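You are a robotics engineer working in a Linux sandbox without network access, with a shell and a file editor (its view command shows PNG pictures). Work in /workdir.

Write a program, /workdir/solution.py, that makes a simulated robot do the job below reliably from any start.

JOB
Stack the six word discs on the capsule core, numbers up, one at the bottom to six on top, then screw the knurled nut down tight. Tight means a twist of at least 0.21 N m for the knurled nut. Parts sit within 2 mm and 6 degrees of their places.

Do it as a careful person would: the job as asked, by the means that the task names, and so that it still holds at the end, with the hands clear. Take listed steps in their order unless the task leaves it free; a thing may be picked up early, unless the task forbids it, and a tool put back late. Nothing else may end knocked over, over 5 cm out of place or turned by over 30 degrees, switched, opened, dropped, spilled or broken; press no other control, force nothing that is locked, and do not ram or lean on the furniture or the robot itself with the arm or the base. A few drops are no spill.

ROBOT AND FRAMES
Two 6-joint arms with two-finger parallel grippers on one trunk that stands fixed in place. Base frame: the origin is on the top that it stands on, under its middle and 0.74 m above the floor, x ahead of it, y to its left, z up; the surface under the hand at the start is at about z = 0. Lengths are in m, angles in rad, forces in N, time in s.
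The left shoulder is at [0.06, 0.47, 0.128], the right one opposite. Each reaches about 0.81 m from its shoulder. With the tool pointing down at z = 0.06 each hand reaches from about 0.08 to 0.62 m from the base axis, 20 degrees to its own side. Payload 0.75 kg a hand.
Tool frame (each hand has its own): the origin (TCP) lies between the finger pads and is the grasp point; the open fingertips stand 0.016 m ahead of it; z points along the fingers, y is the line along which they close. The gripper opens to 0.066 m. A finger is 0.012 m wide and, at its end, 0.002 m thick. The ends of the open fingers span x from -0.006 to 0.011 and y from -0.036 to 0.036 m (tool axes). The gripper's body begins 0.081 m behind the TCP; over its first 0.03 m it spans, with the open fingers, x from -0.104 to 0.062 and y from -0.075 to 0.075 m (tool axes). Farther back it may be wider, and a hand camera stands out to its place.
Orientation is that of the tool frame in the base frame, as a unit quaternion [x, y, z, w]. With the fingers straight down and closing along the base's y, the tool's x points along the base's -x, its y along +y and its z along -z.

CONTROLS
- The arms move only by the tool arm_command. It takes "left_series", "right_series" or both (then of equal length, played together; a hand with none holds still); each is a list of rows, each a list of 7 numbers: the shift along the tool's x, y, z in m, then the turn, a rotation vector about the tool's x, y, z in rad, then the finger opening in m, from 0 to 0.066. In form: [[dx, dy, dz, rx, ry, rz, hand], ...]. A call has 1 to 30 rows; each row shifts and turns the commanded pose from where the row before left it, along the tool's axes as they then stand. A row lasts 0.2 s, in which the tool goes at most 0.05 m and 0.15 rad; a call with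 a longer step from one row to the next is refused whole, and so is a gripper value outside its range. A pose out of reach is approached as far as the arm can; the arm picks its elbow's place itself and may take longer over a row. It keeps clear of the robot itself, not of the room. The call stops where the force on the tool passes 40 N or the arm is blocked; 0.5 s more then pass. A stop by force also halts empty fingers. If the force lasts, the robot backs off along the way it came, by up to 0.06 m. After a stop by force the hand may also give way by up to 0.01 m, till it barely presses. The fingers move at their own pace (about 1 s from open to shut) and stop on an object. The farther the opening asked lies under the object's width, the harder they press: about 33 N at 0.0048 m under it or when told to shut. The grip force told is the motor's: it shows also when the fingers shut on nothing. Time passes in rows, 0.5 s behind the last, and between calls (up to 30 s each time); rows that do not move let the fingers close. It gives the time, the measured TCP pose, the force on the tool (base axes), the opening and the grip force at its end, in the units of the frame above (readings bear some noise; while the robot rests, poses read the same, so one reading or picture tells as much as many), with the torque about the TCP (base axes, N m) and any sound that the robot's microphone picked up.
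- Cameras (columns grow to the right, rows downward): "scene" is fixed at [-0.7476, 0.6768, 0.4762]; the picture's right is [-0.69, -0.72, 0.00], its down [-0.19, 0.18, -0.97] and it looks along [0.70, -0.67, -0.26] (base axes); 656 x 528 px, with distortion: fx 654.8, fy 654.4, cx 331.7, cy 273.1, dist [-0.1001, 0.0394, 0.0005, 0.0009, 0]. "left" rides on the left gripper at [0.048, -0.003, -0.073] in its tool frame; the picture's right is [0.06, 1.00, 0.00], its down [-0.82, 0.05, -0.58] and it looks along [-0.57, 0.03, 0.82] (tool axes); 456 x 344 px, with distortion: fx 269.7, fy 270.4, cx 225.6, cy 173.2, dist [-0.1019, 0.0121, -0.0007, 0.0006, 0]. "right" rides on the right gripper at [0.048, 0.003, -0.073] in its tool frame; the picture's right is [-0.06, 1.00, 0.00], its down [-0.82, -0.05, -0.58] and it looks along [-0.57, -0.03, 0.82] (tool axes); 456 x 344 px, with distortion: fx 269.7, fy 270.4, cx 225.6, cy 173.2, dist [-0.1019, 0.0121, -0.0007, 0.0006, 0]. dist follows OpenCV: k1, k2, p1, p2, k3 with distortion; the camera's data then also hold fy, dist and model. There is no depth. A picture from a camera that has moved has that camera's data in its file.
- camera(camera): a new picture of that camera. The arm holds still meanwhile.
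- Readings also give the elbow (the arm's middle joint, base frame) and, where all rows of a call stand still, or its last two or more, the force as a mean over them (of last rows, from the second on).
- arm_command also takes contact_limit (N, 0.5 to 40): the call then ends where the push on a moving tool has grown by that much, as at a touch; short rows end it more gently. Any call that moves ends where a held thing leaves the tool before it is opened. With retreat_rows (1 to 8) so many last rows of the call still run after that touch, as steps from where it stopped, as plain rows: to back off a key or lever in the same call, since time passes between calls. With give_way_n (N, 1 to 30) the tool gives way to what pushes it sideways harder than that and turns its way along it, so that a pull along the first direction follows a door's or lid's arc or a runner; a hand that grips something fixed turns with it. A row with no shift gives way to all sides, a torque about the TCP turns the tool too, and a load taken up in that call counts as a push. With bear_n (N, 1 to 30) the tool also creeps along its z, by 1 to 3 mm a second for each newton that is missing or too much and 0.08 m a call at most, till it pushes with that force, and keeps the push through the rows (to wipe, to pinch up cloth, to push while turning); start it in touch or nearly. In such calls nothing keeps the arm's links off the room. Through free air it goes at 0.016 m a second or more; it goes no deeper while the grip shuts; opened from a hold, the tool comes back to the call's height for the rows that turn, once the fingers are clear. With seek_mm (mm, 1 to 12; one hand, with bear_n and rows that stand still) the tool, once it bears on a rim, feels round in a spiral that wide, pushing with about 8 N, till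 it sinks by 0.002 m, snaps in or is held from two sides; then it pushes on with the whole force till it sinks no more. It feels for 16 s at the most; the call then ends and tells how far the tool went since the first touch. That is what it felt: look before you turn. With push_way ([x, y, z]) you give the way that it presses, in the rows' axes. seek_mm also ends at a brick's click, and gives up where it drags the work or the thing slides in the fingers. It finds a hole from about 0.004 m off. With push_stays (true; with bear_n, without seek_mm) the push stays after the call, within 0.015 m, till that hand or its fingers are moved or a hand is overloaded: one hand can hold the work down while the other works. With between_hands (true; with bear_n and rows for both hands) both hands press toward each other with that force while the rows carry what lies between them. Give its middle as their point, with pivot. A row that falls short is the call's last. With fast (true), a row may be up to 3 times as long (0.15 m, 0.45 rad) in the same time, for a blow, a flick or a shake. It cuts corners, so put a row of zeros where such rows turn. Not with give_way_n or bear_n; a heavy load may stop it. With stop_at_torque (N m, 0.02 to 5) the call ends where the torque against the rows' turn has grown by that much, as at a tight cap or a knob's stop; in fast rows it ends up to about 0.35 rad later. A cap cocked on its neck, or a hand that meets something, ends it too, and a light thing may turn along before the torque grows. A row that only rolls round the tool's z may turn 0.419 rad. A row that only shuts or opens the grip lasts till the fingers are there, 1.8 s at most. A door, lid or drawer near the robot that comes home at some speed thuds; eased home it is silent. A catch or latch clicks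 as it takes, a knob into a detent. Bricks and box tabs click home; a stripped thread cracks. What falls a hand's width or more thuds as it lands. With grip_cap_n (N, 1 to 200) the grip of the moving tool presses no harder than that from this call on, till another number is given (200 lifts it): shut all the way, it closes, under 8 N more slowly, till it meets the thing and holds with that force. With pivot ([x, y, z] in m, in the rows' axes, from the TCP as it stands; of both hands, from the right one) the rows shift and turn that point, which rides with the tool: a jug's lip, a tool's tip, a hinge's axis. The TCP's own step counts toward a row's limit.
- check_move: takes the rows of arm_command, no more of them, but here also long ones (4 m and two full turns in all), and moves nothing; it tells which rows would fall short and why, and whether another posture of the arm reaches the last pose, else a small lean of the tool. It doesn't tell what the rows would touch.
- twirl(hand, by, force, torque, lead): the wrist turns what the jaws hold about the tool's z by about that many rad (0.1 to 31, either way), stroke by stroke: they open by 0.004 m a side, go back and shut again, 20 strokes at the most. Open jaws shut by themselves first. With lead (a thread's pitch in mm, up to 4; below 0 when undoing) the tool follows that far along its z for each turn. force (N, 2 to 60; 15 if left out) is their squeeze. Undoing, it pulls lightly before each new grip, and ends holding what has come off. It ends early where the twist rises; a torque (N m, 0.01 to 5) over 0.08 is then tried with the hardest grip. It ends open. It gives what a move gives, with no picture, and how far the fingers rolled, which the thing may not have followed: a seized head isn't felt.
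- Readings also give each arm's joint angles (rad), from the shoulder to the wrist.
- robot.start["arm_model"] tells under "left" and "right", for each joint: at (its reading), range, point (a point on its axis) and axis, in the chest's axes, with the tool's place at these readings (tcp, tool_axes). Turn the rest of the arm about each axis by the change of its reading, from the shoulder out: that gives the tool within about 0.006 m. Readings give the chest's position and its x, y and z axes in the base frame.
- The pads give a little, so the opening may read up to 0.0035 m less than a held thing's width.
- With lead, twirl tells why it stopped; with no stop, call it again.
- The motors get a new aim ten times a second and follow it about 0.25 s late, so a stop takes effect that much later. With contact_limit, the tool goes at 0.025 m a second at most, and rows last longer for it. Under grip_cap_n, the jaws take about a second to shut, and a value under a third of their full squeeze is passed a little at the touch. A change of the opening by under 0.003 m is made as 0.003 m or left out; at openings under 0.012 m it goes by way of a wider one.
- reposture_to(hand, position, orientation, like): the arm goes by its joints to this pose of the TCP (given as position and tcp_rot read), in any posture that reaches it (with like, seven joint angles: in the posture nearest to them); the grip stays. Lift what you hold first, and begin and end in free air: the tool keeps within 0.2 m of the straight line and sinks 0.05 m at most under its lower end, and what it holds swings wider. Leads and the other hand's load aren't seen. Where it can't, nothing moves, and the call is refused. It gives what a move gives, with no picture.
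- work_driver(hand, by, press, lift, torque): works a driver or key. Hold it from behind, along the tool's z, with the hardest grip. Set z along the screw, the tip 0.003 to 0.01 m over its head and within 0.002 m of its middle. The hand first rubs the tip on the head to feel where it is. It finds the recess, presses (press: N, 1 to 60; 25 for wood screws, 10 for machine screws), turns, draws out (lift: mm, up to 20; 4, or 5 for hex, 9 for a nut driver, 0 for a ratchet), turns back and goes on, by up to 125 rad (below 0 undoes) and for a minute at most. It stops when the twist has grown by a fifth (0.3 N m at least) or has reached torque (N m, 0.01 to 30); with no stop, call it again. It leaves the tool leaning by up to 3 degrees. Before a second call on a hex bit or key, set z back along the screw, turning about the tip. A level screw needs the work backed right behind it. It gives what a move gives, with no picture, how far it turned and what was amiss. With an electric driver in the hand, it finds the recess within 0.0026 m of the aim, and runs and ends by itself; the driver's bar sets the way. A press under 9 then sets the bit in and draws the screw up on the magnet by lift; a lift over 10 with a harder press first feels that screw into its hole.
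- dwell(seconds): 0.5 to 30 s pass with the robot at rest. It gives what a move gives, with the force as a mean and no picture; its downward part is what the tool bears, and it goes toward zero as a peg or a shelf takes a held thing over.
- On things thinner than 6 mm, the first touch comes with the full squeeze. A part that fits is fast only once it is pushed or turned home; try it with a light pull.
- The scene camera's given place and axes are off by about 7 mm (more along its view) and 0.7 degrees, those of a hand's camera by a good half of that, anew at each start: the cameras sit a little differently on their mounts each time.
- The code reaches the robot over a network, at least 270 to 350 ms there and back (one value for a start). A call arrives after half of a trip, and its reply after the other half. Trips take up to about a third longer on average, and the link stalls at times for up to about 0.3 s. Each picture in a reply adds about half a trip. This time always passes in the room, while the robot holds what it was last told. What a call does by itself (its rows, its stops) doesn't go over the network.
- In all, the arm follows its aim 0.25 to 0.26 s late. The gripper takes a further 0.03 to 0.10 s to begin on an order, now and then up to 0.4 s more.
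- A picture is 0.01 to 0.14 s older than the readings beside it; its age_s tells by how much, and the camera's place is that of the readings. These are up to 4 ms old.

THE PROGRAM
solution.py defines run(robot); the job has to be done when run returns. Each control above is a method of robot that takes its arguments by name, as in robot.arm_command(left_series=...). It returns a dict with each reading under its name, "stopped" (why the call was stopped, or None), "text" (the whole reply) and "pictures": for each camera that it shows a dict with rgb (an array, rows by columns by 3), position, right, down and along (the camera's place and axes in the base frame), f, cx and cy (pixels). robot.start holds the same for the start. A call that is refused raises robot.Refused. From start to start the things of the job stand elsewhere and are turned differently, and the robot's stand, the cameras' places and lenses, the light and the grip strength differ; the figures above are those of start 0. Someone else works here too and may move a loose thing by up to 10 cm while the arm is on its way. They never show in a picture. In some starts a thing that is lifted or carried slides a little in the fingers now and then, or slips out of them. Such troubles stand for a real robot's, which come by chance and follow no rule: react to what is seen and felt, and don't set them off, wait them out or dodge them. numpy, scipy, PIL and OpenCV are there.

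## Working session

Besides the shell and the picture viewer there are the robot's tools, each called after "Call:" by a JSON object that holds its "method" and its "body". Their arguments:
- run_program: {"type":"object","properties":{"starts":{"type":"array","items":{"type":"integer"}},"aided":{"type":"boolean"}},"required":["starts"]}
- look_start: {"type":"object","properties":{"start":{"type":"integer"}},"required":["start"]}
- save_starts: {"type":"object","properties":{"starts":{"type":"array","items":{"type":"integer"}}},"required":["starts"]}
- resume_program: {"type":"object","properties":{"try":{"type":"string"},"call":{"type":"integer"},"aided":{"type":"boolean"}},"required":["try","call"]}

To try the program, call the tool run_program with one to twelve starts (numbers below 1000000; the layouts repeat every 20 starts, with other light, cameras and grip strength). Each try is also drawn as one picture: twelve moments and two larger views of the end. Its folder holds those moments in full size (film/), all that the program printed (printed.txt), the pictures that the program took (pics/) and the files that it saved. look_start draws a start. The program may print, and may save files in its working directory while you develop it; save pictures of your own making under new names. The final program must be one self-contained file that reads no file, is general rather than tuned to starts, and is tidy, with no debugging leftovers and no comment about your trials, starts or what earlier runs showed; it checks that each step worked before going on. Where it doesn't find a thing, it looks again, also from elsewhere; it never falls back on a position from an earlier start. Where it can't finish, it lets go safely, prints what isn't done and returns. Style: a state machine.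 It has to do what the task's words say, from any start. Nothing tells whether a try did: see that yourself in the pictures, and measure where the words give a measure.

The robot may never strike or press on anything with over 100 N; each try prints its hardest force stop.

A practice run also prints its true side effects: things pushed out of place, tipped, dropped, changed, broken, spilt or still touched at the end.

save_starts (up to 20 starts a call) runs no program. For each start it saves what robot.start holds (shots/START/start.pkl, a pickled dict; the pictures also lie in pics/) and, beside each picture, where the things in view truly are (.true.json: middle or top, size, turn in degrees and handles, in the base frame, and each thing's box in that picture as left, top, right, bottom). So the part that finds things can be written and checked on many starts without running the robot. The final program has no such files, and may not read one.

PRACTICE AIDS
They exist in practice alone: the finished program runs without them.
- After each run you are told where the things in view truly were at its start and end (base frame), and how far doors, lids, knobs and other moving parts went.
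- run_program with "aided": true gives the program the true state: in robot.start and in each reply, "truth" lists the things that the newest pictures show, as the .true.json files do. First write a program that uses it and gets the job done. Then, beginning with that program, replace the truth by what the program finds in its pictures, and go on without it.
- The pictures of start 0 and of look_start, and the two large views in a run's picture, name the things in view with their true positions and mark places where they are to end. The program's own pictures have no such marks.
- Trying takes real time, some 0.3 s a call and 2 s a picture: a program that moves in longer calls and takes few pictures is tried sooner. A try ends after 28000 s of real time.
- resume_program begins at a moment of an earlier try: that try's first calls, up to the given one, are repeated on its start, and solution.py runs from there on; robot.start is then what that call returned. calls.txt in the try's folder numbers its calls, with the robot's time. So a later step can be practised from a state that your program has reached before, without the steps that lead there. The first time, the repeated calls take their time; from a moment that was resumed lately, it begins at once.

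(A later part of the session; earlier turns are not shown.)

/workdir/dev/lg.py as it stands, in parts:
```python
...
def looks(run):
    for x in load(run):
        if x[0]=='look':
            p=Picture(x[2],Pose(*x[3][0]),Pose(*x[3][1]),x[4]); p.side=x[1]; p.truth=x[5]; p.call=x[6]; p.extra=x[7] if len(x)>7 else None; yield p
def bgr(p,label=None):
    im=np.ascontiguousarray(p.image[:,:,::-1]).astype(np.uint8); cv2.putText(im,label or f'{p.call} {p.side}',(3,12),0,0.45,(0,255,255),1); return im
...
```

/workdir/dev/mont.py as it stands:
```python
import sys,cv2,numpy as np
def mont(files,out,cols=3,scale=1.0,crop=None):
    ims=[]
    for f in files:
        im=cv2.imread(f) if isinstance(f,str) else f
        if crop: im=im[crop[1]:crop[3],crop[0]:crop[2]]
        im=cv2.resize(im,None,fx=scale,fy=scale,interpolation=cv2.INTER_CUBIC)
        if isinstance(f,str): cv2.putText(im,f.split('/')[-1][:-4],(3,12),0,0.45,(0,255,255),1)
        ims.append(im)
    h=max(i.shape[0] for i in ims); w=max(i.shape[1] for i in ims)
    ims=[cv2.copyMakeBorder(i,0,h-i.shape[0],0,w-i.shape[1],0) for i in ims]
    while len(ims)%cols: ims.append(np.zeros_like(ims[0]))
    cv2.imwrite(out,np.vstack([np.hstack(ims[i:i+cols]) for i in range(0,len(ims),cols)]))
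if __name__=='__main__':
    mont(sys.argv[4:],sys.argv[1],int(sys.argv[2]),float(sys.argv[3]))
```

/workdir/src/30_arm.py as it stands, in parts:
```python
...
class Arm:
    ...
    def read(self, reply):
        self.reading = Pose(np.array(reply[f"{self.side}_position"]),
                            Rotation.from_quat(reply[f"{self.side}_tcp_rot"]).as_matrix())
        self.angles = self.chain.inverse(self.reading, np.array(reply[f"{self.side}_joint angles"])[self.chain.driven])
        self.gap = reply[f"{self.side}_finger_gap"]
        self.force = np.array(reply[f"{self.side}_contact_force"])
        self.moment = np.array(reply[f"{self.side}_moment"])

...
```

View /workdir/start0/pics/000_scene.png

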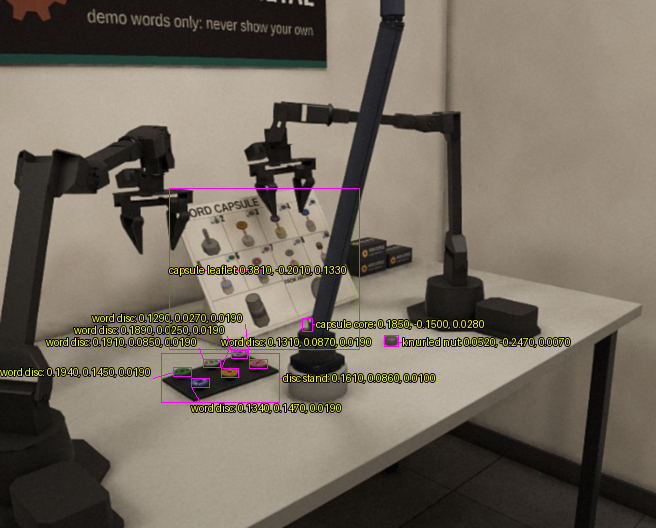

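```bash
cd /workdir && cat dev/lay.py && python dev/lay.py; ls runs; cat dev/lg.py dev/shots.py dev/q3.py; cat shots/0/pics/000_left.true.json | head -c 2500
```

```text
import json,pickle,numpy as np,cv2
ims=[]
for s in range(20):
    d=pickle.load(open(f'shots/{s}/start.pkl','rb'))
    t=json.load(open(f'shots/{s}/pics/000_scene.true.json'))['things']
    print('---',s,'L',d['left_position'],'R',d['right_position'],'cam',d['pictures']['scene']['position'],d['pictures']['scene']['f'],d['pictures']['scene']['rgb'].shape, d['pictures']['left']['f'], d['pictures']['left']['rgb'].shape)
    for x in t:
        if x['name']!='word disc': print('   ',x['name'],x['centre'],x['yaw'],x['size'],x.get('box'))
    print('    discs',[(x['centre'][:2],x['yaw'],x['tilt']) for x in t if x['name']=='word disc'])
    ims.append(cv2.resize(d['pictures']['scene']['rgb'][:,:,::-1],(656,528)))
for k in range(0,20,4):
    cv2.imwrite(f'dev/sc{k}.png',np.vstack([np.hstack(ims[k:k+2]),np.hstack(ims[k+2:k+4])]))
--- 0 L [0.3402, 0.0917, 0.2204] R [0.297, -0.1904, 0.2549] cam [-0.7476  0.6768  0.4762] 654.8 (528, 656, 3) 269.7 (344, 456, 3)
    knurled nut [0.052, -0.247, 0.007] 82.0 [0.028, 0.028, 0.014] [384, 335, 398, 346]
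    capsule leaflet [0.381, -0.201, 0.133] -85.0 [0.42, 0.193, 0.265] [169, 188, 359, 349]
    capsule core [0.185, -0.15, 0.028] -90.0 [0.027, 0.031, 0.04] [302, 318, 312, 331]
    disc stand [0.161, 0.086, 0.01] -92.0 [0.176, 0.112, 0.02] [161, 353, 279, 402]
    discs [([0.131, 0.087], -76.0, 0), ([0.189, 0.025], -94.0, 0), ([0.134, 0.147], -85.0, 0), ([0.194, 0.145], -112.0, 0), ([0.129, 0.027], -67.0, 0), ([0.191, 0.085], -103.0, 0)]
--- 1 L [0.4114, 0.3461, 0.2217] R [0.3484, -0.0582, 0.22] cam [-0.505   0.5103  0.3451] 618.1 (528, 656, 3) 269.7 (344, 456, 3)
    knurled nut [0.269, -0.144, 0.007] 97.0 [0.028, 0.028, 0.014] [412, 352, 428, 364]
    capsule core [0.285, -0.05, 0.028] -90.0 [0.027, 0.031, 0.04] [360, 340, 378, 361]
    capsule leaflet [0.519, -0.158, 0.133] -82.0 [0.42, 0.193, 0.265] [233, 191, 450, 358]
    disc stand [0.249, 0.17, 0.01] -101.0 [0.176, 0.112, 0.02] [187, 377, 327, 428]
    discs [([0.22, 0.175], -85.0, 0), ([0.267, 0.105], -103.0, 0), ([0.231, 0.234], -94.0, 0), ([0.29, 0.223], -121.0, 0), ([0.208, 0.117], -76.0, 0), ([0.279, 0.164], -112.0, 0)]
--- 2 L [0.3126, 0.3833, 0.3007] R [0.2889, 0.0003, 0.2198] cam [-0.3412 -0.5083  1.0192] 654.8 (528, 656, 3) 269.7 (344, 456, 3)
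    knurled nut [0.141, -0.074, 0.007] 158.0 [0.028, 0.028, 0.014] [415, 413, 431, 431]
    capsule leaflet [0.376, 0.049, 0.133] -94.0 [0.42, 0.193, 0.265] [377, 158, 606, 422]
    capsule core [0.185, 0.0, 0.028] -90.0 [0.027, 0.031, 0.04] [408, 369, 424, 386]
    disc stand [0.139, 0.187, 0.01] -92.0 [0.176, 0.112, 0.02] [292, 294, 387, 375]
    discs [([0.109, 0.188], -76.0, 0), ([0.167, 0.126], -94.0, 0), ([0.111, 0.248], -85.0, 0), ([0.171, 0.246], -112.0, 0), ([0.107, 0.128], -67.0, 0), ([0.169, 0.186], -103.0, 0)]
--- 3 L [0.3818, 0.4038, 0.2682] R [0.3958, -0.471, 0.2034] cam [-0.0973  0.7852  0.5367] 597.3 (528, 656, 3) 269.7 (344, 456, 3)
    knurled nut [0.231, -0.139, 0.007] -151.0 [0.028, 0.028, 0.014] [392, 270, 406, 284]
    boxed capsule kit [0.523, -0.417, 0.066] -89.0 [0.11, 0.07, 0.044] None
    boxed capsule kit [0.527, -0.42, 0.022] -90.0 [0.11, 0.07, 0.044] None
    boxed capsule kit [0.532, -0.543, 0.022] -88.0 [0.11, 0.07, 0.044] None
    disc stand [0.255, 0.247, 0.01] -72.0 [0.176, 0.112, 0.02] [216, 352, 313, 448]
    capsule leaflet [0.464, 0.116, 0.133] -86.0 [0.42, 0.193, 0.265] [62, 145, 317, 405]
    discs [([0.227, 0.238], -56.0, 0), ([0.302, 0.199], -74.0, 0), ([0.208, 0.295], -65.0, 0), ([0.265, 0.314], -92.0, 0), ([0.245, 0.181], -47.0, 0), ([0.284, 0.256], -83.0, 0)]
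--- 4 L [0.3254, 0.1354, 0.2519] R [0.366, -0.1999, 0.2214] cam [-0.1635  0.5708  0.407 ] 631.5 (528, 656, 3) 269.7 (344, 456, 3)
    knurled nut [0.253, -0.286, 0.007] -116.0 [0.028, 0.028, 0.014] [363, 300, 381, 314]
    capsule core [0.285, -0.1, 0.028] -90.0 [0.027, 0.031, 0.04] [283, 320, 303, 344]
    capsule leaflet [0.508, -0.033, 0.133] -87.0 [0.42, 0.193, 0.265] [28, 139, 273, 422]
    disc stand [0.25, 0.107, 0.01] -88.0 [0.176, 0.112, 0.02] [128, 384, 302, 489]
    discs [([0.22, 0.106], -72.0, 0), ([0.281, 0.048], -90.0, 0), ([0.218, 0.166], -81.0, 0), ([0.278, 0.168], -108.0, 0), ([0.221, 0.046], -63.0, 0), ([0.28, 0.108], -99.0, 0)]
--- 5 L [0.2872, 0.0213, 0.2195] R [0.2903, -0.3007, 0.3102] cam [-0.2634  0.4298  0.4857] 654.8 (528, 656, 3) 269.7 (344, 456, 3)
    knurled nut [0.372, -0.236, 0.007] 162.0 [0.028, 0.028, 0.014] [291, 298, 308, 313]
    disc stand [0.234, -0.007, 0.01] -60.0 [0.176, 0.112, 0.02] [183, 362, 314, 461]
    capsule core [0.285, -0.15, 0.028] -90.0 [0.027, 0.031, 0.04] [292, 318, 313, 343]
    capsule leaflet [0.525, -0.24, 0.133] -97.0 [0.42, 0.193, 0.265] [89, 109, 361, 344]
    discs [([0.208, -0.022], -44.0, 0), ([0.29, -0.045], -62.0, 0), ([0.179, 0.03], -53.0, 0), ([0.231, 0.06], -80.0, 0), ([0.238, -0.074], -35.0, 0), ([0.26, 0.008], -71.0, 0)]
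--- 6 L [0.3172, 0.1547, 0.2447] R [0.3377, -0.1009, 0.2205] cam [-0.2986  0.5798  0.432 ] 652.9 (528, 656, 3) 269.7 (344, 456, 3)
    knurled nut [0.19, -0.129, 0.007] 6.0 [0.028, 0.028, 0.014] [379, 354, 398, 370]
    capsule core [0.285, -0.05, 0.028] -90.0 [0.027, 0.031, 0.04] [293, 336, 313, 360]
    capsule leaflet [0.46, 0.062, 0.133] -87.0 [0.42, 0.193, 0.265] [24, 160, 304, 444]
    disc stand [0.223, 0.091, 0.01] -114.0 [0.176, 0.112, 0.02] [184, 382, 347, 462]
    discs [([0.196, 0.103], -98.0, 0), ([0.226, 0.024], -116.0, 0), ([0.221, 0.158], -107.0, 0), ([0.276, 0.133], -134.0, 0), ([0.171, 0.049], -89.0, 0), ([0.251, 0.079], -125.0, 0)]
--- 7 L [0.3307, 0.1212, 0.221] R [0.3226, -0.1413, 0.2206] cam [-0.2322  0.6169  0.3663] 654.8 (528, 656, 3) 269.7 (344, 456, 3)
    knurled nut [0.238, -0.355, 0.007] -22.0 [0.028, 0.028, 0.014] [428, 304, 445, 317]
    capsule core [0.235, -0.1, 0.028] -90.0 [0.027, 0.031, 0.04] [347, 331, 367, 355]
    disc stand [0.227, 0.12, 0.01] -83.0 [0.176, 0.112, 0.02] [166, 385, 335, 477]
    capsule leaflet [0.484, -0.015, 0.133] -100.0 [0.42, 0.193, 0.265] [84, 157, 332, 409]
    discs [([0.197, 0.117], -67.0, 0), ([0.264, 0.064], -85.0, 0), ([0.19, 0.176], -76.0, 0), ([0.25, 0.184], -103.0, 0), ([0.204, 0.057], -58.0, 0), ([0.257, 0.124], -94.0, 0)]
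--- 8 L [0.3969, 0.252, 0.2211] R [0.3481, -0.0594, 0.2195] cam [-0.2319  0.6462  0.4313] 654.8 (528, 656, 3) 269.7 (344, 456, 3)
    knurled nut [0.287, -0.267, 0.007] 88.0 [0.028, 0.028, 0.014] [387, 288, 403, 301]
    capsule leaflet [0.446, 0.008, 0.133] -98.0 [0.42, 0.193, 0.265] [109, 148, 352, 408]
    capsule core [0.235, -0.05, 0.028] -90.0 [0.027, 0.031, 0.04] [341, 324, 360, 348]
    disc stand [0.211, 0.169, 0.01] -109.0 [0.176, 0.112, 0.02] [174, 389, 354, 487]
    discs [([0.183, 0.178], -93.0, 0), ([0.22, 0.102], -111.0, 0), ([0.202, 0.235], -102.0, 0), ([0.258, 0.216], -129.0, 0), ([0.163, 0.121], -84.0, 0), ([0.239, 0.159], -120.0, 0)]
--- 9 L [0.2954, 0.1946, 0.296] R [0.2855, -0.0419, 0.2616] cam [-0.2287  0.6344  0.4642] 654.8 (528, 656, 3) 269.7 (344, 456, 3)
    knurled nut [0.258, -0.238, 0.007] -11.0 [0.028, 0.028, 0.014] [374, 296, 391, 309]
    capsule core [0.335, -0.05, 0.028] -90.0 [0.027, 0.031, 0.04] [269, 308, 287, 331]
    disc stand [0.24, 0.157, 0.01] -113.0 [0.176, 0.112, 0.02] [151, 377, 318, 469]
    capsule leaflet [0.561, -0.092, 0.133] -87.0 [0.42, 0.193, 0.265] [85, 127, 305, 358]
    discs [([0.213, 0.169], -97.0, 0), ([0.244, 0.09], -115.0, 0), ([0.236, 0.224], -106.0, 0), ([0.291, 0.2], -133.0, 0), ([0.189, 0.114], -88.0, 0), ([0.268, 0.145], -124.0, 0)]
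--- 10 L [0.3374, 0.1027, 0.2513] R [0.3206, -0.1472, 0.2478] cam [-0.2156  0.6506  0.3231] 654.8 (528, 656, 3) 269.7 (344, 456, 3)
    knurled nut [0.241, -0.335, 0.007] -27.0 [0.028, 0.028, 0.014] [363, 318, 379, 331]
    capsule leaflet [0.429, -0.099, 0.133] -99.0 [0.42, 0.193, 0.265] [83, 171, 327, 404]
    capsule core [0.235, -0.05, 0.028] -90.0 [0.027, 0.031, 0.04] [275, 346, 296, 371]
    disc stand [0.178, 0.117, 0.01] -74.0 [0.176, 0.112, 0.02] [166, 396, 316, 482]
    discs [([0.149, 0.109], -58.0, 0), ([0.223, 0.067], -76.0, 0), ([0.133, 0.166], -67.0, 0), ([0.19, 0.183], -94.0, 0), ([0.166, 0.051], -49.0, 0), ([0.207, 0.125], -85.0, 0)]
--- 11 L [0.3027, 0.1827, 0.2942] R [0.3303, -0.1219, 0.2211] cam [-0.5159  0.7913  0.5748] 654.8 (528, 656, 3) 269.7 (344, 456, 3)
    knurled nut [0.355, -0.138, 0.007] 91.0 [0.028, 0.028, 0.014] [315, 308, 328, 318]
    capsule core [0.335, -0.05, 0.028] -90.0 [0.027, 0.031, 0.04] [292, 310, 306, 327]
    capsule leaflet [0.542, -0.071, 0.133] -78.0 [0.42, 0.193, 0.265] [149, 165, 326, 349]
    disc stand [0.239, 0.092, 0.01] -110.0 [0.176, 0.112, 0.02] [222, 348, 340, 401]
    discs [([0.211, 0.102], -94.0, 0), ([0.247, 0.025], -112.0, 0), ([0.232, 0.159], -103.0, 0), ([0.288, 0.138], -130.0, 0), ([0.19, 0.046], -85.0, 0), ([0.267, 0.082], -121.0, 0)]
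--- 12 L [0.3642, 0.2038, 0.2216] R [0.3356, -0.1094, 0.2204] cam [-0.3344  0.616   0.3392] 654.8 (528, 656, 3) 269.7 (344, 456, 3)
    knurled nut [0.193, -0.114, 0.007] 125.0 [0.028, 0.028, 0.014] [383, 360, 402, 375]
    capsule core [0.285, -0.1, 0.028] -90.0 [0.027, 0.031, 0.04] [329, 331, 348, 352]
    capsule leaflet [0.492, 0.011, 0.133] -97.0 [0.42, 0.193, 0.265] [53, 177, 333, 403]
    disc stand [0.184, 0.096, 0.01] -109.0 [0.176, 0.112, 0.02] [214, 387, 382, 456]
    discs [([0.155, 0.106], -93.0, 0), ([0.192, 0.03], -111.0, 0), ([0.175, 0.163], -102.0, 0), ([0.232, 0.143], -129.0, 0), ([0.135, 0.05], -84.0, 0), ([0.212, 0.087], -120.0, 0)]
--- 13 L [0.3215, 0.2678, 0.2992] R [0.2891, 0.0036, 0.2196] cam [-0.234   0.6808  0.5113] 654.8 (528, 656, 3) 269.7 (344, 456, 3)
    knurled nut [0.173, -0.083, 0.007] -179.0 [0.028, 0.028, 0.014] [331, 326, 349, 343]
    capsule core [0.285, 0.05, 0.028] -90.0 [0.027, 0.031, 0.04] [219, 331, 239, 356]
    capsule leaflet [0.476, -0.021, 0.133] -87.0 [0.42, 0.193, 0.265] [23, 124, 275, 391]
    disc stand [0.174, 0.132, 0.01] -88.0 [0.176, 0.112, 0.02] [184, 370, 331, 469]
    discs [([0.144, 0.131], -72.0, 0), ([0.206, 0.073], -90.0, 0), ([0.142, 0.191], -81.0, 0), ([0.202, 0.193], -108.0, 0), ([0.146, 0.071], -63.0, 0), ([0.204, 0.133], -99.0, 0)]
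--- 14 L [0.3382, 0.2453, 0.2221] R [0.2882, -0.0181, 0.2195] cam [-0.4751  0.5089  0.4626] 544.2 (528, 656, 3) 269.7 (344, 456, 3)
    knurled nut [0.072, -0.201, 0.007] 11.0 [0.028, 0.028, 0.014] [405, 323, 421, 336]
    capsule core [0.235, 0.0, 0.028] -90.0 [0.027, 0.031, 0.04] [264, 314, 281, 334]
    capsule leaflet [0.429, 0.072, 0.133] -85.0 [0.42, 0.193, 0.265] [42, 168, 293, 378]
    disc stand [0.138, 0.138, 0.01] -72.0 [0.176, 0.112, 0.02] [173, 356, 301, 433]
    discs [([0.11, 0.128], -56.0, 0), ([0.185, 0.089], -74.0, 0), ([0.091, 0.186], -65.0, 0), ([0.148, 0.204], -92.0, 0), ([0.128, 0.071], -47.0, 0), ([0.167, 0.147], -83.0, 0)]
--- 15 L [0.3119, 0.1669, 0.283] R [0.3316, -0.1211, 0.2456] cam [-0.2119  0.6656  0.4797] 646.9 (528, 656, 3) 269.7 (344, 456, 3)
    knurled nut [0.234, -0.331, 0.007] -26.0 [0.028, 0.028, 0.014] [330, 264, 345, 276]
    capsule leaflet [0.411, -0.169, 0.133] -100.0 [0.42, 0.193, 0.265] [70, 116, 322, 355]
    capsule core [0.185, -0.1, 0.028] -90.0 [0.027, 0.031, 0.04] [295, 304, 313, 327]
    disc stand [0.16, 0.153, 0.01] -122.0 [0.176, 0.112, 0.02] [140, 382, 315, 484]
    discs [([0.134, 0.168], -106.0, 0), ([0.154, 0.086], -124.0, 0), ([0.166, 0.22], -115.0, 0), ([0.217, 0.188], -142.0, 0), ([0.103, 0.117], -97.0, 0), ([0.186, 0.137], -133.0, 0)]
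--- 16 L [0.3196, 0.1497, 0.278] R [0.3376, -0.1011, 0.2207] cam [-0.3081 -0.6118  0.4532] 561.8 (528, 656, 3) 269.7 (344, 456, 3)
    knurled nut [0.33, -0.16, 0.007] -115.0 [0.028, 0.028, 0.014] [473, 385, 492, 403]
    capsule core [0.285, -0.05, 0.028] -90.0 [0.027, 0.031, 0.04] [401, 352, 420, 373]
    capsule leaflet [0.519, -0.08, 0.133] -94.0 [0.42, 0.193, 0.265] [399, 184, 666, 403]
    disc stand [0.16, 0.111, 0.01] -86.0 [0.176, 0.112, 0.02] [243, 338, 350, 396]
    discs [([0.13, 0.109], -70.0, 0), ([0.194, 0.053], -88.0, 0), ([0.126, 0.168], -79.0, 0), ([0.186, 0.173], -106.0, 0), ([0.134, 0.049], -61.0, 0), ([0.19, 0.113], -97.0, 0)]
--- 17 L [0.3417, 0.0873, 0.2522] R [0.3122, -0.1645, 0.2219] cam [-0.3236  0.4611  0.4848] 614.4 (528, 656, 3) 269.7 (344, 456, 3)
    knurled nut [0.22, -0.28, 0.007] 87.0 [0.028, 0.028, 0.014] [365, 280, 381, 296]
    capsule leaflet [0.415, 0.0, 0.133] -75.0 [0.42, 0.193, 0.265] [-12, 115, 283, 417]
    capsule core [0.185, -0.1, 0.028] -90.0 [0.027, 0.031, 0.04] [306, 315, 327, 339]
    disc stand [0.148, 0.099, 0.01] -75.0 [0.176, 0.112, 0.02] [142, 370, 305, 493]
    discs [([0.119, 0.091], -59.0, 0), ([0.193, 0.049], -77.0, 0), ([0.103, 0.149], -68.0, 0), ([0.161, 0.165], -95.0, 0), ([0.135, 0.033], -50.0, 0), ([0.177, 0.107], -86.0, 0)]
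--- 18 L [0.3267, 0.1319, 0.221] R [0.3119, -0.1661, 0.2888] cam [-0.1733  0.596   0.3006] 654.8 (528, 656, 3) 269.7 (344, 456, 3)
    knurled nut [0.222, -0.153, 0.007] -108.0 [0.028, 0.028, 0.014] [353, 348, 374, 364]
    disc stand [0.249, 0.043, 0.01] -109.0 [0.176, 0.112, 0.02] [168, 370, 352, 447]
    capsule core [0.335, -0.15, 0.028] -90.0 [0.027, 0.031, 0.04] [284, 315, 303, 338]
    capsule leaflet [0.571, -0.2, 0.133] -102.0 [0.42, 0.193, 0.265] [51, 155, 321, 361]
    discs [([0.221, 0.053], -93.0, 0), ([0.258, -0.023], -111.0, 0), ([0.24, 0.11], -102.0, 0), ([0.297, 0.09], -129.0, 0), ([0.202, -0.004], -84.0, 0), ([0.278, 0.034], -120.0, 0)]
--- 19 L [0.3685, 0.1961, 0.221] R [0.3246, -0.1366, 0.2213] cam [-0.287  -0.5716  0.4936] 625.2 (528, 656, 3) 269.7 (344, 456, 3)
    knurled nut [0.305, -0.142, 0.007] 78.0 [0.028, 0.028, 0.014] [448, 398, 470, 418]
    capsule core [0.335, -0.05, 0.028] -90.0 [0.027, 0.031, 0.04] [413, 348, 434, 372]
    capsule leaflet [0.512, -0.065, 0.133] -89.0 [0.42, 0.193, 0.265] [370, 158, 615, 423]
    disc stand [0.224, 0.08, 0.01] -98.0 [0.176, 0.112, 0.02] [251, 337, 374, 408]
    discs [([0.194, 0.084], -82.0, 0), ([0.244, 0.016], -100.0, 0), ([0.203, 0.143], -91.0, 0), ([0.262, 0.134], -118.0, 0), ([0.185, 0.025], -73.0, 0), ([0.253, 0.075], -109.0, 0)]
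002_start1
003_start1
004_start13
005_start0
005_start2
005_start3
005_start5
006_start21
006_start30
007_start21
008_start21
009_start21
010_start21
011_start21
012_start21
013_start21
014_start21
015_start21
016_start21
017_start21
import sys,pickle,glob,time; sys.path.insert(0,'/workdir/dev')
exec(''.join(open(f).read() for f in sorted(glob.glob('/workdir/src/*.py'))))
from mont import mont
np.set_printoptions(precision=1,suppress=True,linewidth=220)
def mm(v): return np.round(np.asarray(v)*1000,1)
def load(run):
    f=glob.glob(f'/workdir/runs/{run}*/log.pkl')[0]; return pickle.load(open(f,'rb'))
def looks(run):
    for x in load(run):
        if x[0]=='look':
            p=Picture(x[2],Pose(*x[3][0]),Pose(*x[3][1]),x[4]); p.side=x[1]; p.truth=x[5]; p.call=x[6]; p.extra=x[7] if len(x)>7 else None; yield p
def bgr(p,label=None):
    im=np.ascontiguousarray(p.image[:,:,::-1]).astype(np.uint8); cv2.putText(im,label or f'{p.call} {p.side}',(3,12),0,0.45,(0,255,255),1); return im
def dots(im,p,pts,col=(0,0,255),s=1):
    for u,v in p.project(pts): cv2.circle(im,(int(round((u+.5)*s-.5)),int(round((v+.5)*s-.5))),0 if s<2 else 1,col,-1)
if __name__=='__main__':
    want=[int(a) for a in sys.argv[2:]]
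    ims=[bgr(p) for p in looks(sys.argv[1]) if p.call in want]
    mont(ims,'/workdir/dev/m.png',min(4,len(ims)),1)
import sys,json
exec(open('/workdir/dev/lg.py').read().split("if __name__")[0])
def shot(s,side):
    st=pickle.load(open(f'/workdir/shots/{s}/start.pkl','rb')); d=st['pictures'][side]
    tool=Pose(np.array(st[side+'_position']),Rotation.from_quat(st[side+'_tcp_rot']).as_matrix())
    p=Picture(d,camera_pose(d),tool,st[side+'_finger_gap']); p.side=side; p.call=s
    T={}
    for f in glob.glob(f'/workdir/shots/{s}/pics/*.true.json'):
        d=json.load(open(f))
        for t in (d if isinstance(d,list) else d.get('things',[])): T[(t['name'],tuple(t['centre']))]=t
    p.truth=list(T.values()); return p
import sys
exec(open('/workdir/dev/lg.py').read().split("if __name__")[0])
for x in load(sys.argv[1]):
    if x[0]=='look' and x[5] and x[6]>=int(sys.argv[2]):
        print(x[6],' | '.join('%s %s y%.0f t%s'%(t['name'].split()[1][:4],(np.array(t['centre'])*1000).round().astype(int),t['yaw'],t['tilt']) for t in x[5] if t['name'] in('knurled nut','capsule core') or (t['name']=='word disc' and t['centre'][2]>0.0365)))
{"time_s": 0.0, "things": [{"name": "word disc", "centre": [0.131, 0.087, 0.019], "size": [0.03, 0.03, 0.003], "yaw": -76.0, "tilt": 0, "foot_top_z": [0.017, 0.02]}, {"name": "word disc", "centre": [0.189, 0.025, 0.019], "size": [0.03, 0.03, 0.003], "yaw": -94.0, "tilt": 0, "foot_top_z": [0.017, 0.02]}, {"name": "word disc", "centre": [0.134, 0.147, 0.019], "size": [0.03, 0.03, 0.003], "yaw": -85.0, "tilt": 0, "foot_top_z": [0.017, 0.02]}, {"name": "word disc", "centre": [0.194, 0.145, 0.019], "size": [0.03, 0.03, 0.003], "yaw": -112.0, "tilt": 0, "foot_top_z": [0.017, 0.02]}, {"name": "word disc", "centre": [0.129, 0.027, 0.019], "size": [0.03, 0.03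, 0.003], "yaw": -67.0, "tilt": 0, "foot_top_z": [0.017, 0.02]}, {"name": "word disc", "centre": [0.191, 0.085, 0.019], "size": [0.03, 0.03, 0.003], "yaw": -103.0, "tilt": 0, "foot_top_z": [0.017, 0.02]}, {"name": "knurled nut", "centre": [0.052, -0.247, 0.007], "size": [0.028, 0.028, 0.014], "yaw": 82.0, "tilt": 0, "foot_top_z": [0.0, 0.014]}, {"name": "capsule leaflet", "centre": [0.381, -0.201, 0.133], "size": [0.42, 0.193, 0.265], "yaw": -85.0, "tilt": 0, "foot_top_z": [0.0, 0.265], "box": [-11, -17, 149, 305]}, {"name": "capsule core", "centre": [0.185, -0.15, 0.028], "size": [0.027, 0.031, 0.04], "yaw": -90.0, "tilt": 0, "foot_top_z": [0.008, 0.048]}, {"name": "disc stand", "centre": [0.161, 0.086, 0.01], "size": [0.176, 0.112, 0.02], "yaw": -92.0, "tilt": 0, "foot_top_z": [0.0, 0.02]}]}
```

```bash
cd /workdir && python - <<'E'
exec(open('/workdir/dev/lg.py').read().split("if __name__")[0])
ps=list(looks('009_start21'))
print([p.call for p in ps])
ims=[bgr(p) for p in ps[2:5]+ps[26:35]]
mont(ims,'/workdir/dev/m.png',4,1)
E
head -80 runs/009_start21/printed.txt
```

```text
[0, 0, 2, 4, 6, 8, 14, 20, 22, 24, 31, 34, 36, 38, 40, 42, 44, 52, 55, 57, 62, 64, 66, 68, 77, 80, 82, 84, 94, 96, 98, 106, 109, 111, 115, 117, 119, 121, 130, 133, 135, 140, 142, 144, 146, 160, 163]
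   [1] l -> [240. 380. 220.] err [ 0.9 -0.2 -1.4] [ 0.  -0.2  0.1] F [ 4.3 -2.9  3. ] gap 66.0
[]
   [3] r -> [ 240. -380.  220.] err [-0.8 -1.7 -2.4] [0.1 0.2 0. ] F [4.  2.3 1.2] gap 66.0
[[ 44.3   3.2 -70.4]
 [ 44.3   3.2 -70.4]]
   [5] l -> [285.   0. 130.] err [ 0.4  1.2 -2.9] [ 1.1  0.  -0. ] F [-5.1 11.2 -2.3] gap 66.0
   [6] holder s0.94 v1.00 [285.  -47.8  -0.3] axis [ 0.3 -0.8]
disc 1
   [7] l -> [220.  174.   74.5] err [-1.   0.7  1.9] [-0.6 -0.3  0.6] F [-0.3 -1.6  4.3] gap 47.9
   [8] over s1.00 v1.00 [220.3 177.7  22.2] axis [-0.2  0.4]
   [9] l -> [220.3 175.7  31.7] err [ 1.3 -1.3 -0.8] [-0.2  0.   0.2] F [0.1 0.6 2.6] gap 47.9
   [14] at s0.97 v1.00 [220.3 178.1  21.4] axis [-0.3  0.1]
   [14] tool s0.97 v1.00 [ 2.2  0.6 11.4] axis [ 0.7 -0.7]
gap 0.0287 26.8
   [20] shut s0.95 v0.73 [2.1 0.  8.8] axis [ 0.2 -0.4]
   [21] l -> [285.6 -21.7  85.2] err [-1.1  1.4 -4. ] [ 1.   0.7 -0.7] F [-4.1  9.5 -0.4] gap 28.7
   [22] held s0.85 v0.73 [1.9 0.1 9.2] axis [ 0.8 -0.4]
   [22] holder s0.99 v0.52 [286.2 -49.1   0.2] axis [0.1 0.2]
   [23] l -> [286.3 -50.7  71.3] err [ 0.3 -1.7 -0.4] [-0.3 -0.3 -0.2] F [-3.6  8.6 -0.8] gap 28.7
   [24] held s0.95 v0.73 [1.9 0.1 9.3] axis [ 0.6 -0.3]
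   [24] holder s0.90 v0.61 [287.3 -48.8   0.2] axis [0. 0.]
     e [-0.6 -1.8 10.3] [-3.6  8.6 -0.8]
     e [-1.2 -0.9  5. ] [ 2.5 -5.1  2.3]
     e [-0.9  0.4 -0.5] [ 2.1 -7.1  1.3]
     e [-0.4  0.6 -0.5] [ 0.1 -0.3  0.6]
     e [ 0.2 -0.4 -0.9] [-0.4  1.4  1.3]
     e [-0.1 -0.  -5.2] [ 2.5 -5.1  1. ]
     e [  0.6  -0.8 -16.7] [-0.3  1.5  2.6]
   [33] l -> [287.2 -20.7  85.5] err [1.3 0.1 7.3] [-0.5 -0.2  0.2] F [  5.8 -13.4   1.6] gap 47.8
disc 2
   [35] l -> [267.  103.   74.5] err [-3.1 -0.4  1.2] [-0.3 -0.  -0.2] F [0.6 0.1 2.1] gap 47.8
   [36] over s1.00 v1.00 [268.1 107.2  21.3] axis [-0.1  0.2]
   [37] l -> [268.1 105.2  30.8] err [ 0.6 -0.3  0.5] [0.2 0.2 0.4] F [ 0.5 -1.1  3. ] gap 47.8
   [38] at s1.00 v1.00 [268.1 107.5  21.5] axis [-0.3 -0.2]
   [38] tool s1.00 v1.00 [ 2.6 -0.5  9.8] axis [ 0.1 -0.5]
gap 0.0282 26.7
   [40] shut s1.00 v0.73 [2.1 0.  8.9] axis [ 0.2 -0.7]
   [41] l -> [287.3 -21.   85.2] err [ 0.  -0.8 -2. ] [ 0.1 -0.   0.5] F [-0.1  1.1  2. ] gap 28.2
   [42] held s0.85 v0.73 [2.  0.  9.2] axis [ 0.5 -0.2]
   [42] holder s0.99 v0.53 [286.6 -48.7   0.2] axis [-0.  -0.3]
   [43] l -> [286.5 -51.   71.5] err [-1.  -1.  -2.4] [ 0.4  0.3 -0.6] F [-3.1  8.1  0.2] gap 28.2
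   [44] held s0.98 v0.74 [1.9 0.1 9.4] axis [ 0.6 -0.4]
   [44] holder s0.93 v0.59 [287.2 -49.4   0.5] axis [-0.  0.]
     e [-1.6 -0.7  8.2] [-3.1  8.1  0.2]
     e [-0.6 -1.2  6.6] [ 1.5 -3.5  2.1]
     e [-0.9  0.2 -0.3] [ 2.4 -6.1  1.3]
     e [ 0.3  0.8 -0.6] [-2.8  4.8  0. ]
     e [ 0.6 -0.1 -2.5] [-3.5  6.9  1.1]
     e [ 0.7 -0.8 -4.9] [ 0.9 -2.7  3.5]
     e [ 0.7 -0.5 -8. ] [ 0.9 -3.5  1.4]
     e [  0.4   0.4 -18.7] [ 2.5 -4.5  2.1]
   [54] l -> [287.1 -21.3  85.9] err [0.7 0.6 4.9] [-0.2 -0.9 -0.2] F [  6.  -13.7   0.5] gap 48.3
disc 3
   [56] l -> [231.  232.   74.5] err [-2.7  0.5  0.4] [-0.6 -0.   0.2] F [-0.5 -0.9  2.4] gap 48.3
   [57] over s1.00 v1.00 [231.2 235.8  22.1] axis [0.3 0.6]
   [58] l -> [231.2 233.8  31.6] err [ 1.5  1.9 -0.3] [ 0.3 -0.4  0. ] F [-0.1  0.2  2.8] gap 48.3
   [62] at s0.97 v1.00 [231.1 237.1  21.7] axis [-0.2  0.2]
   [62] tool s0.97 v1.00 [2.5 0.9 8.7] axis [ 0.8 -0.1]
gap 0.0287 27.0
   [64] shut s0.90 v0.73 [2.7 0.  8.7] axis [ 0.6 -0.3]
   [65] l -> [287.1 -22.   85.1] err [ 0.4 -0.1 -2.3] [-0.1  0.5 -0.3] F [ 0.4 -0.8  2.7] gap 28.7
   [66] held s0.91 v0.73 [2.3 0.  9.3] axis [ 1.1 -0.1]
   [66] holder s0.97 v0.54 [286.5 -49.1   0.5] axis [ 0.2 -0.2]
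   [67] l -> [286.7 -51.7  71.9] err [ 0.6  0.3 -1. ] [ 0.5 -0.3  0. ] F [  7.3 -17.8  -0.1] gap 28.7
   [68] held s0.95 v0.73 [2.2 0.1 9.6] axis [ 1.4 -0.3]
   [68] holder s0.91 v0.60 [287.  -49.5  -0.1] axis [-0.   0.1]
     e [ 0.4  0.3 10.5] [  7.3 -17.8  -0.1]
     e [ 1.  -0.3 11.1] [  6.1 -12.8  -0.2]
     e [ 0.6 -0.9  9.7] [  6.3 -14.6   1.6]
     e [0.  0.  4.4] [  8.  -16.7   0.7]
     e [-0.8  0.2  1.4] [ 3.2 -4.9 -2.2]
     e [-0.9 -0.7  0.6] [  5.  -11.8  -1.7]
     e [-0.9  0.3 -3.2] [  7.3 -15.8   0.7]
     e [-0.9  0.2 -5. ] [  6.5 -15.4   0.8]
     e [ -0.8   0.3 -13.3] [  6.5 -14.3   0.3]
   [79] l -> [287.  -21.8  85.5] err [-1.1  1.2  1.8] [-0.4  0.2 -0. ] F [  5.3 -14.1   1.1] gap 47.8
disc 4
   [81] l -> [290.  221.   74.5] err [0.7 0.9 1.5] [-0.3 -0.5 -0.1] F [ 0.1 -1.   3. ] gap 47.8
   [82] over s1.00 v1.00 [290.3 224.2  22. ] axis [0.1 0.7]
   [83] l -> [290.3 222.2  31.5] err [ 0.9 -0.2 -0.3] [ 0.  -0.2 -0.2] F [2.  0.3 3.3] gap 47.8
```

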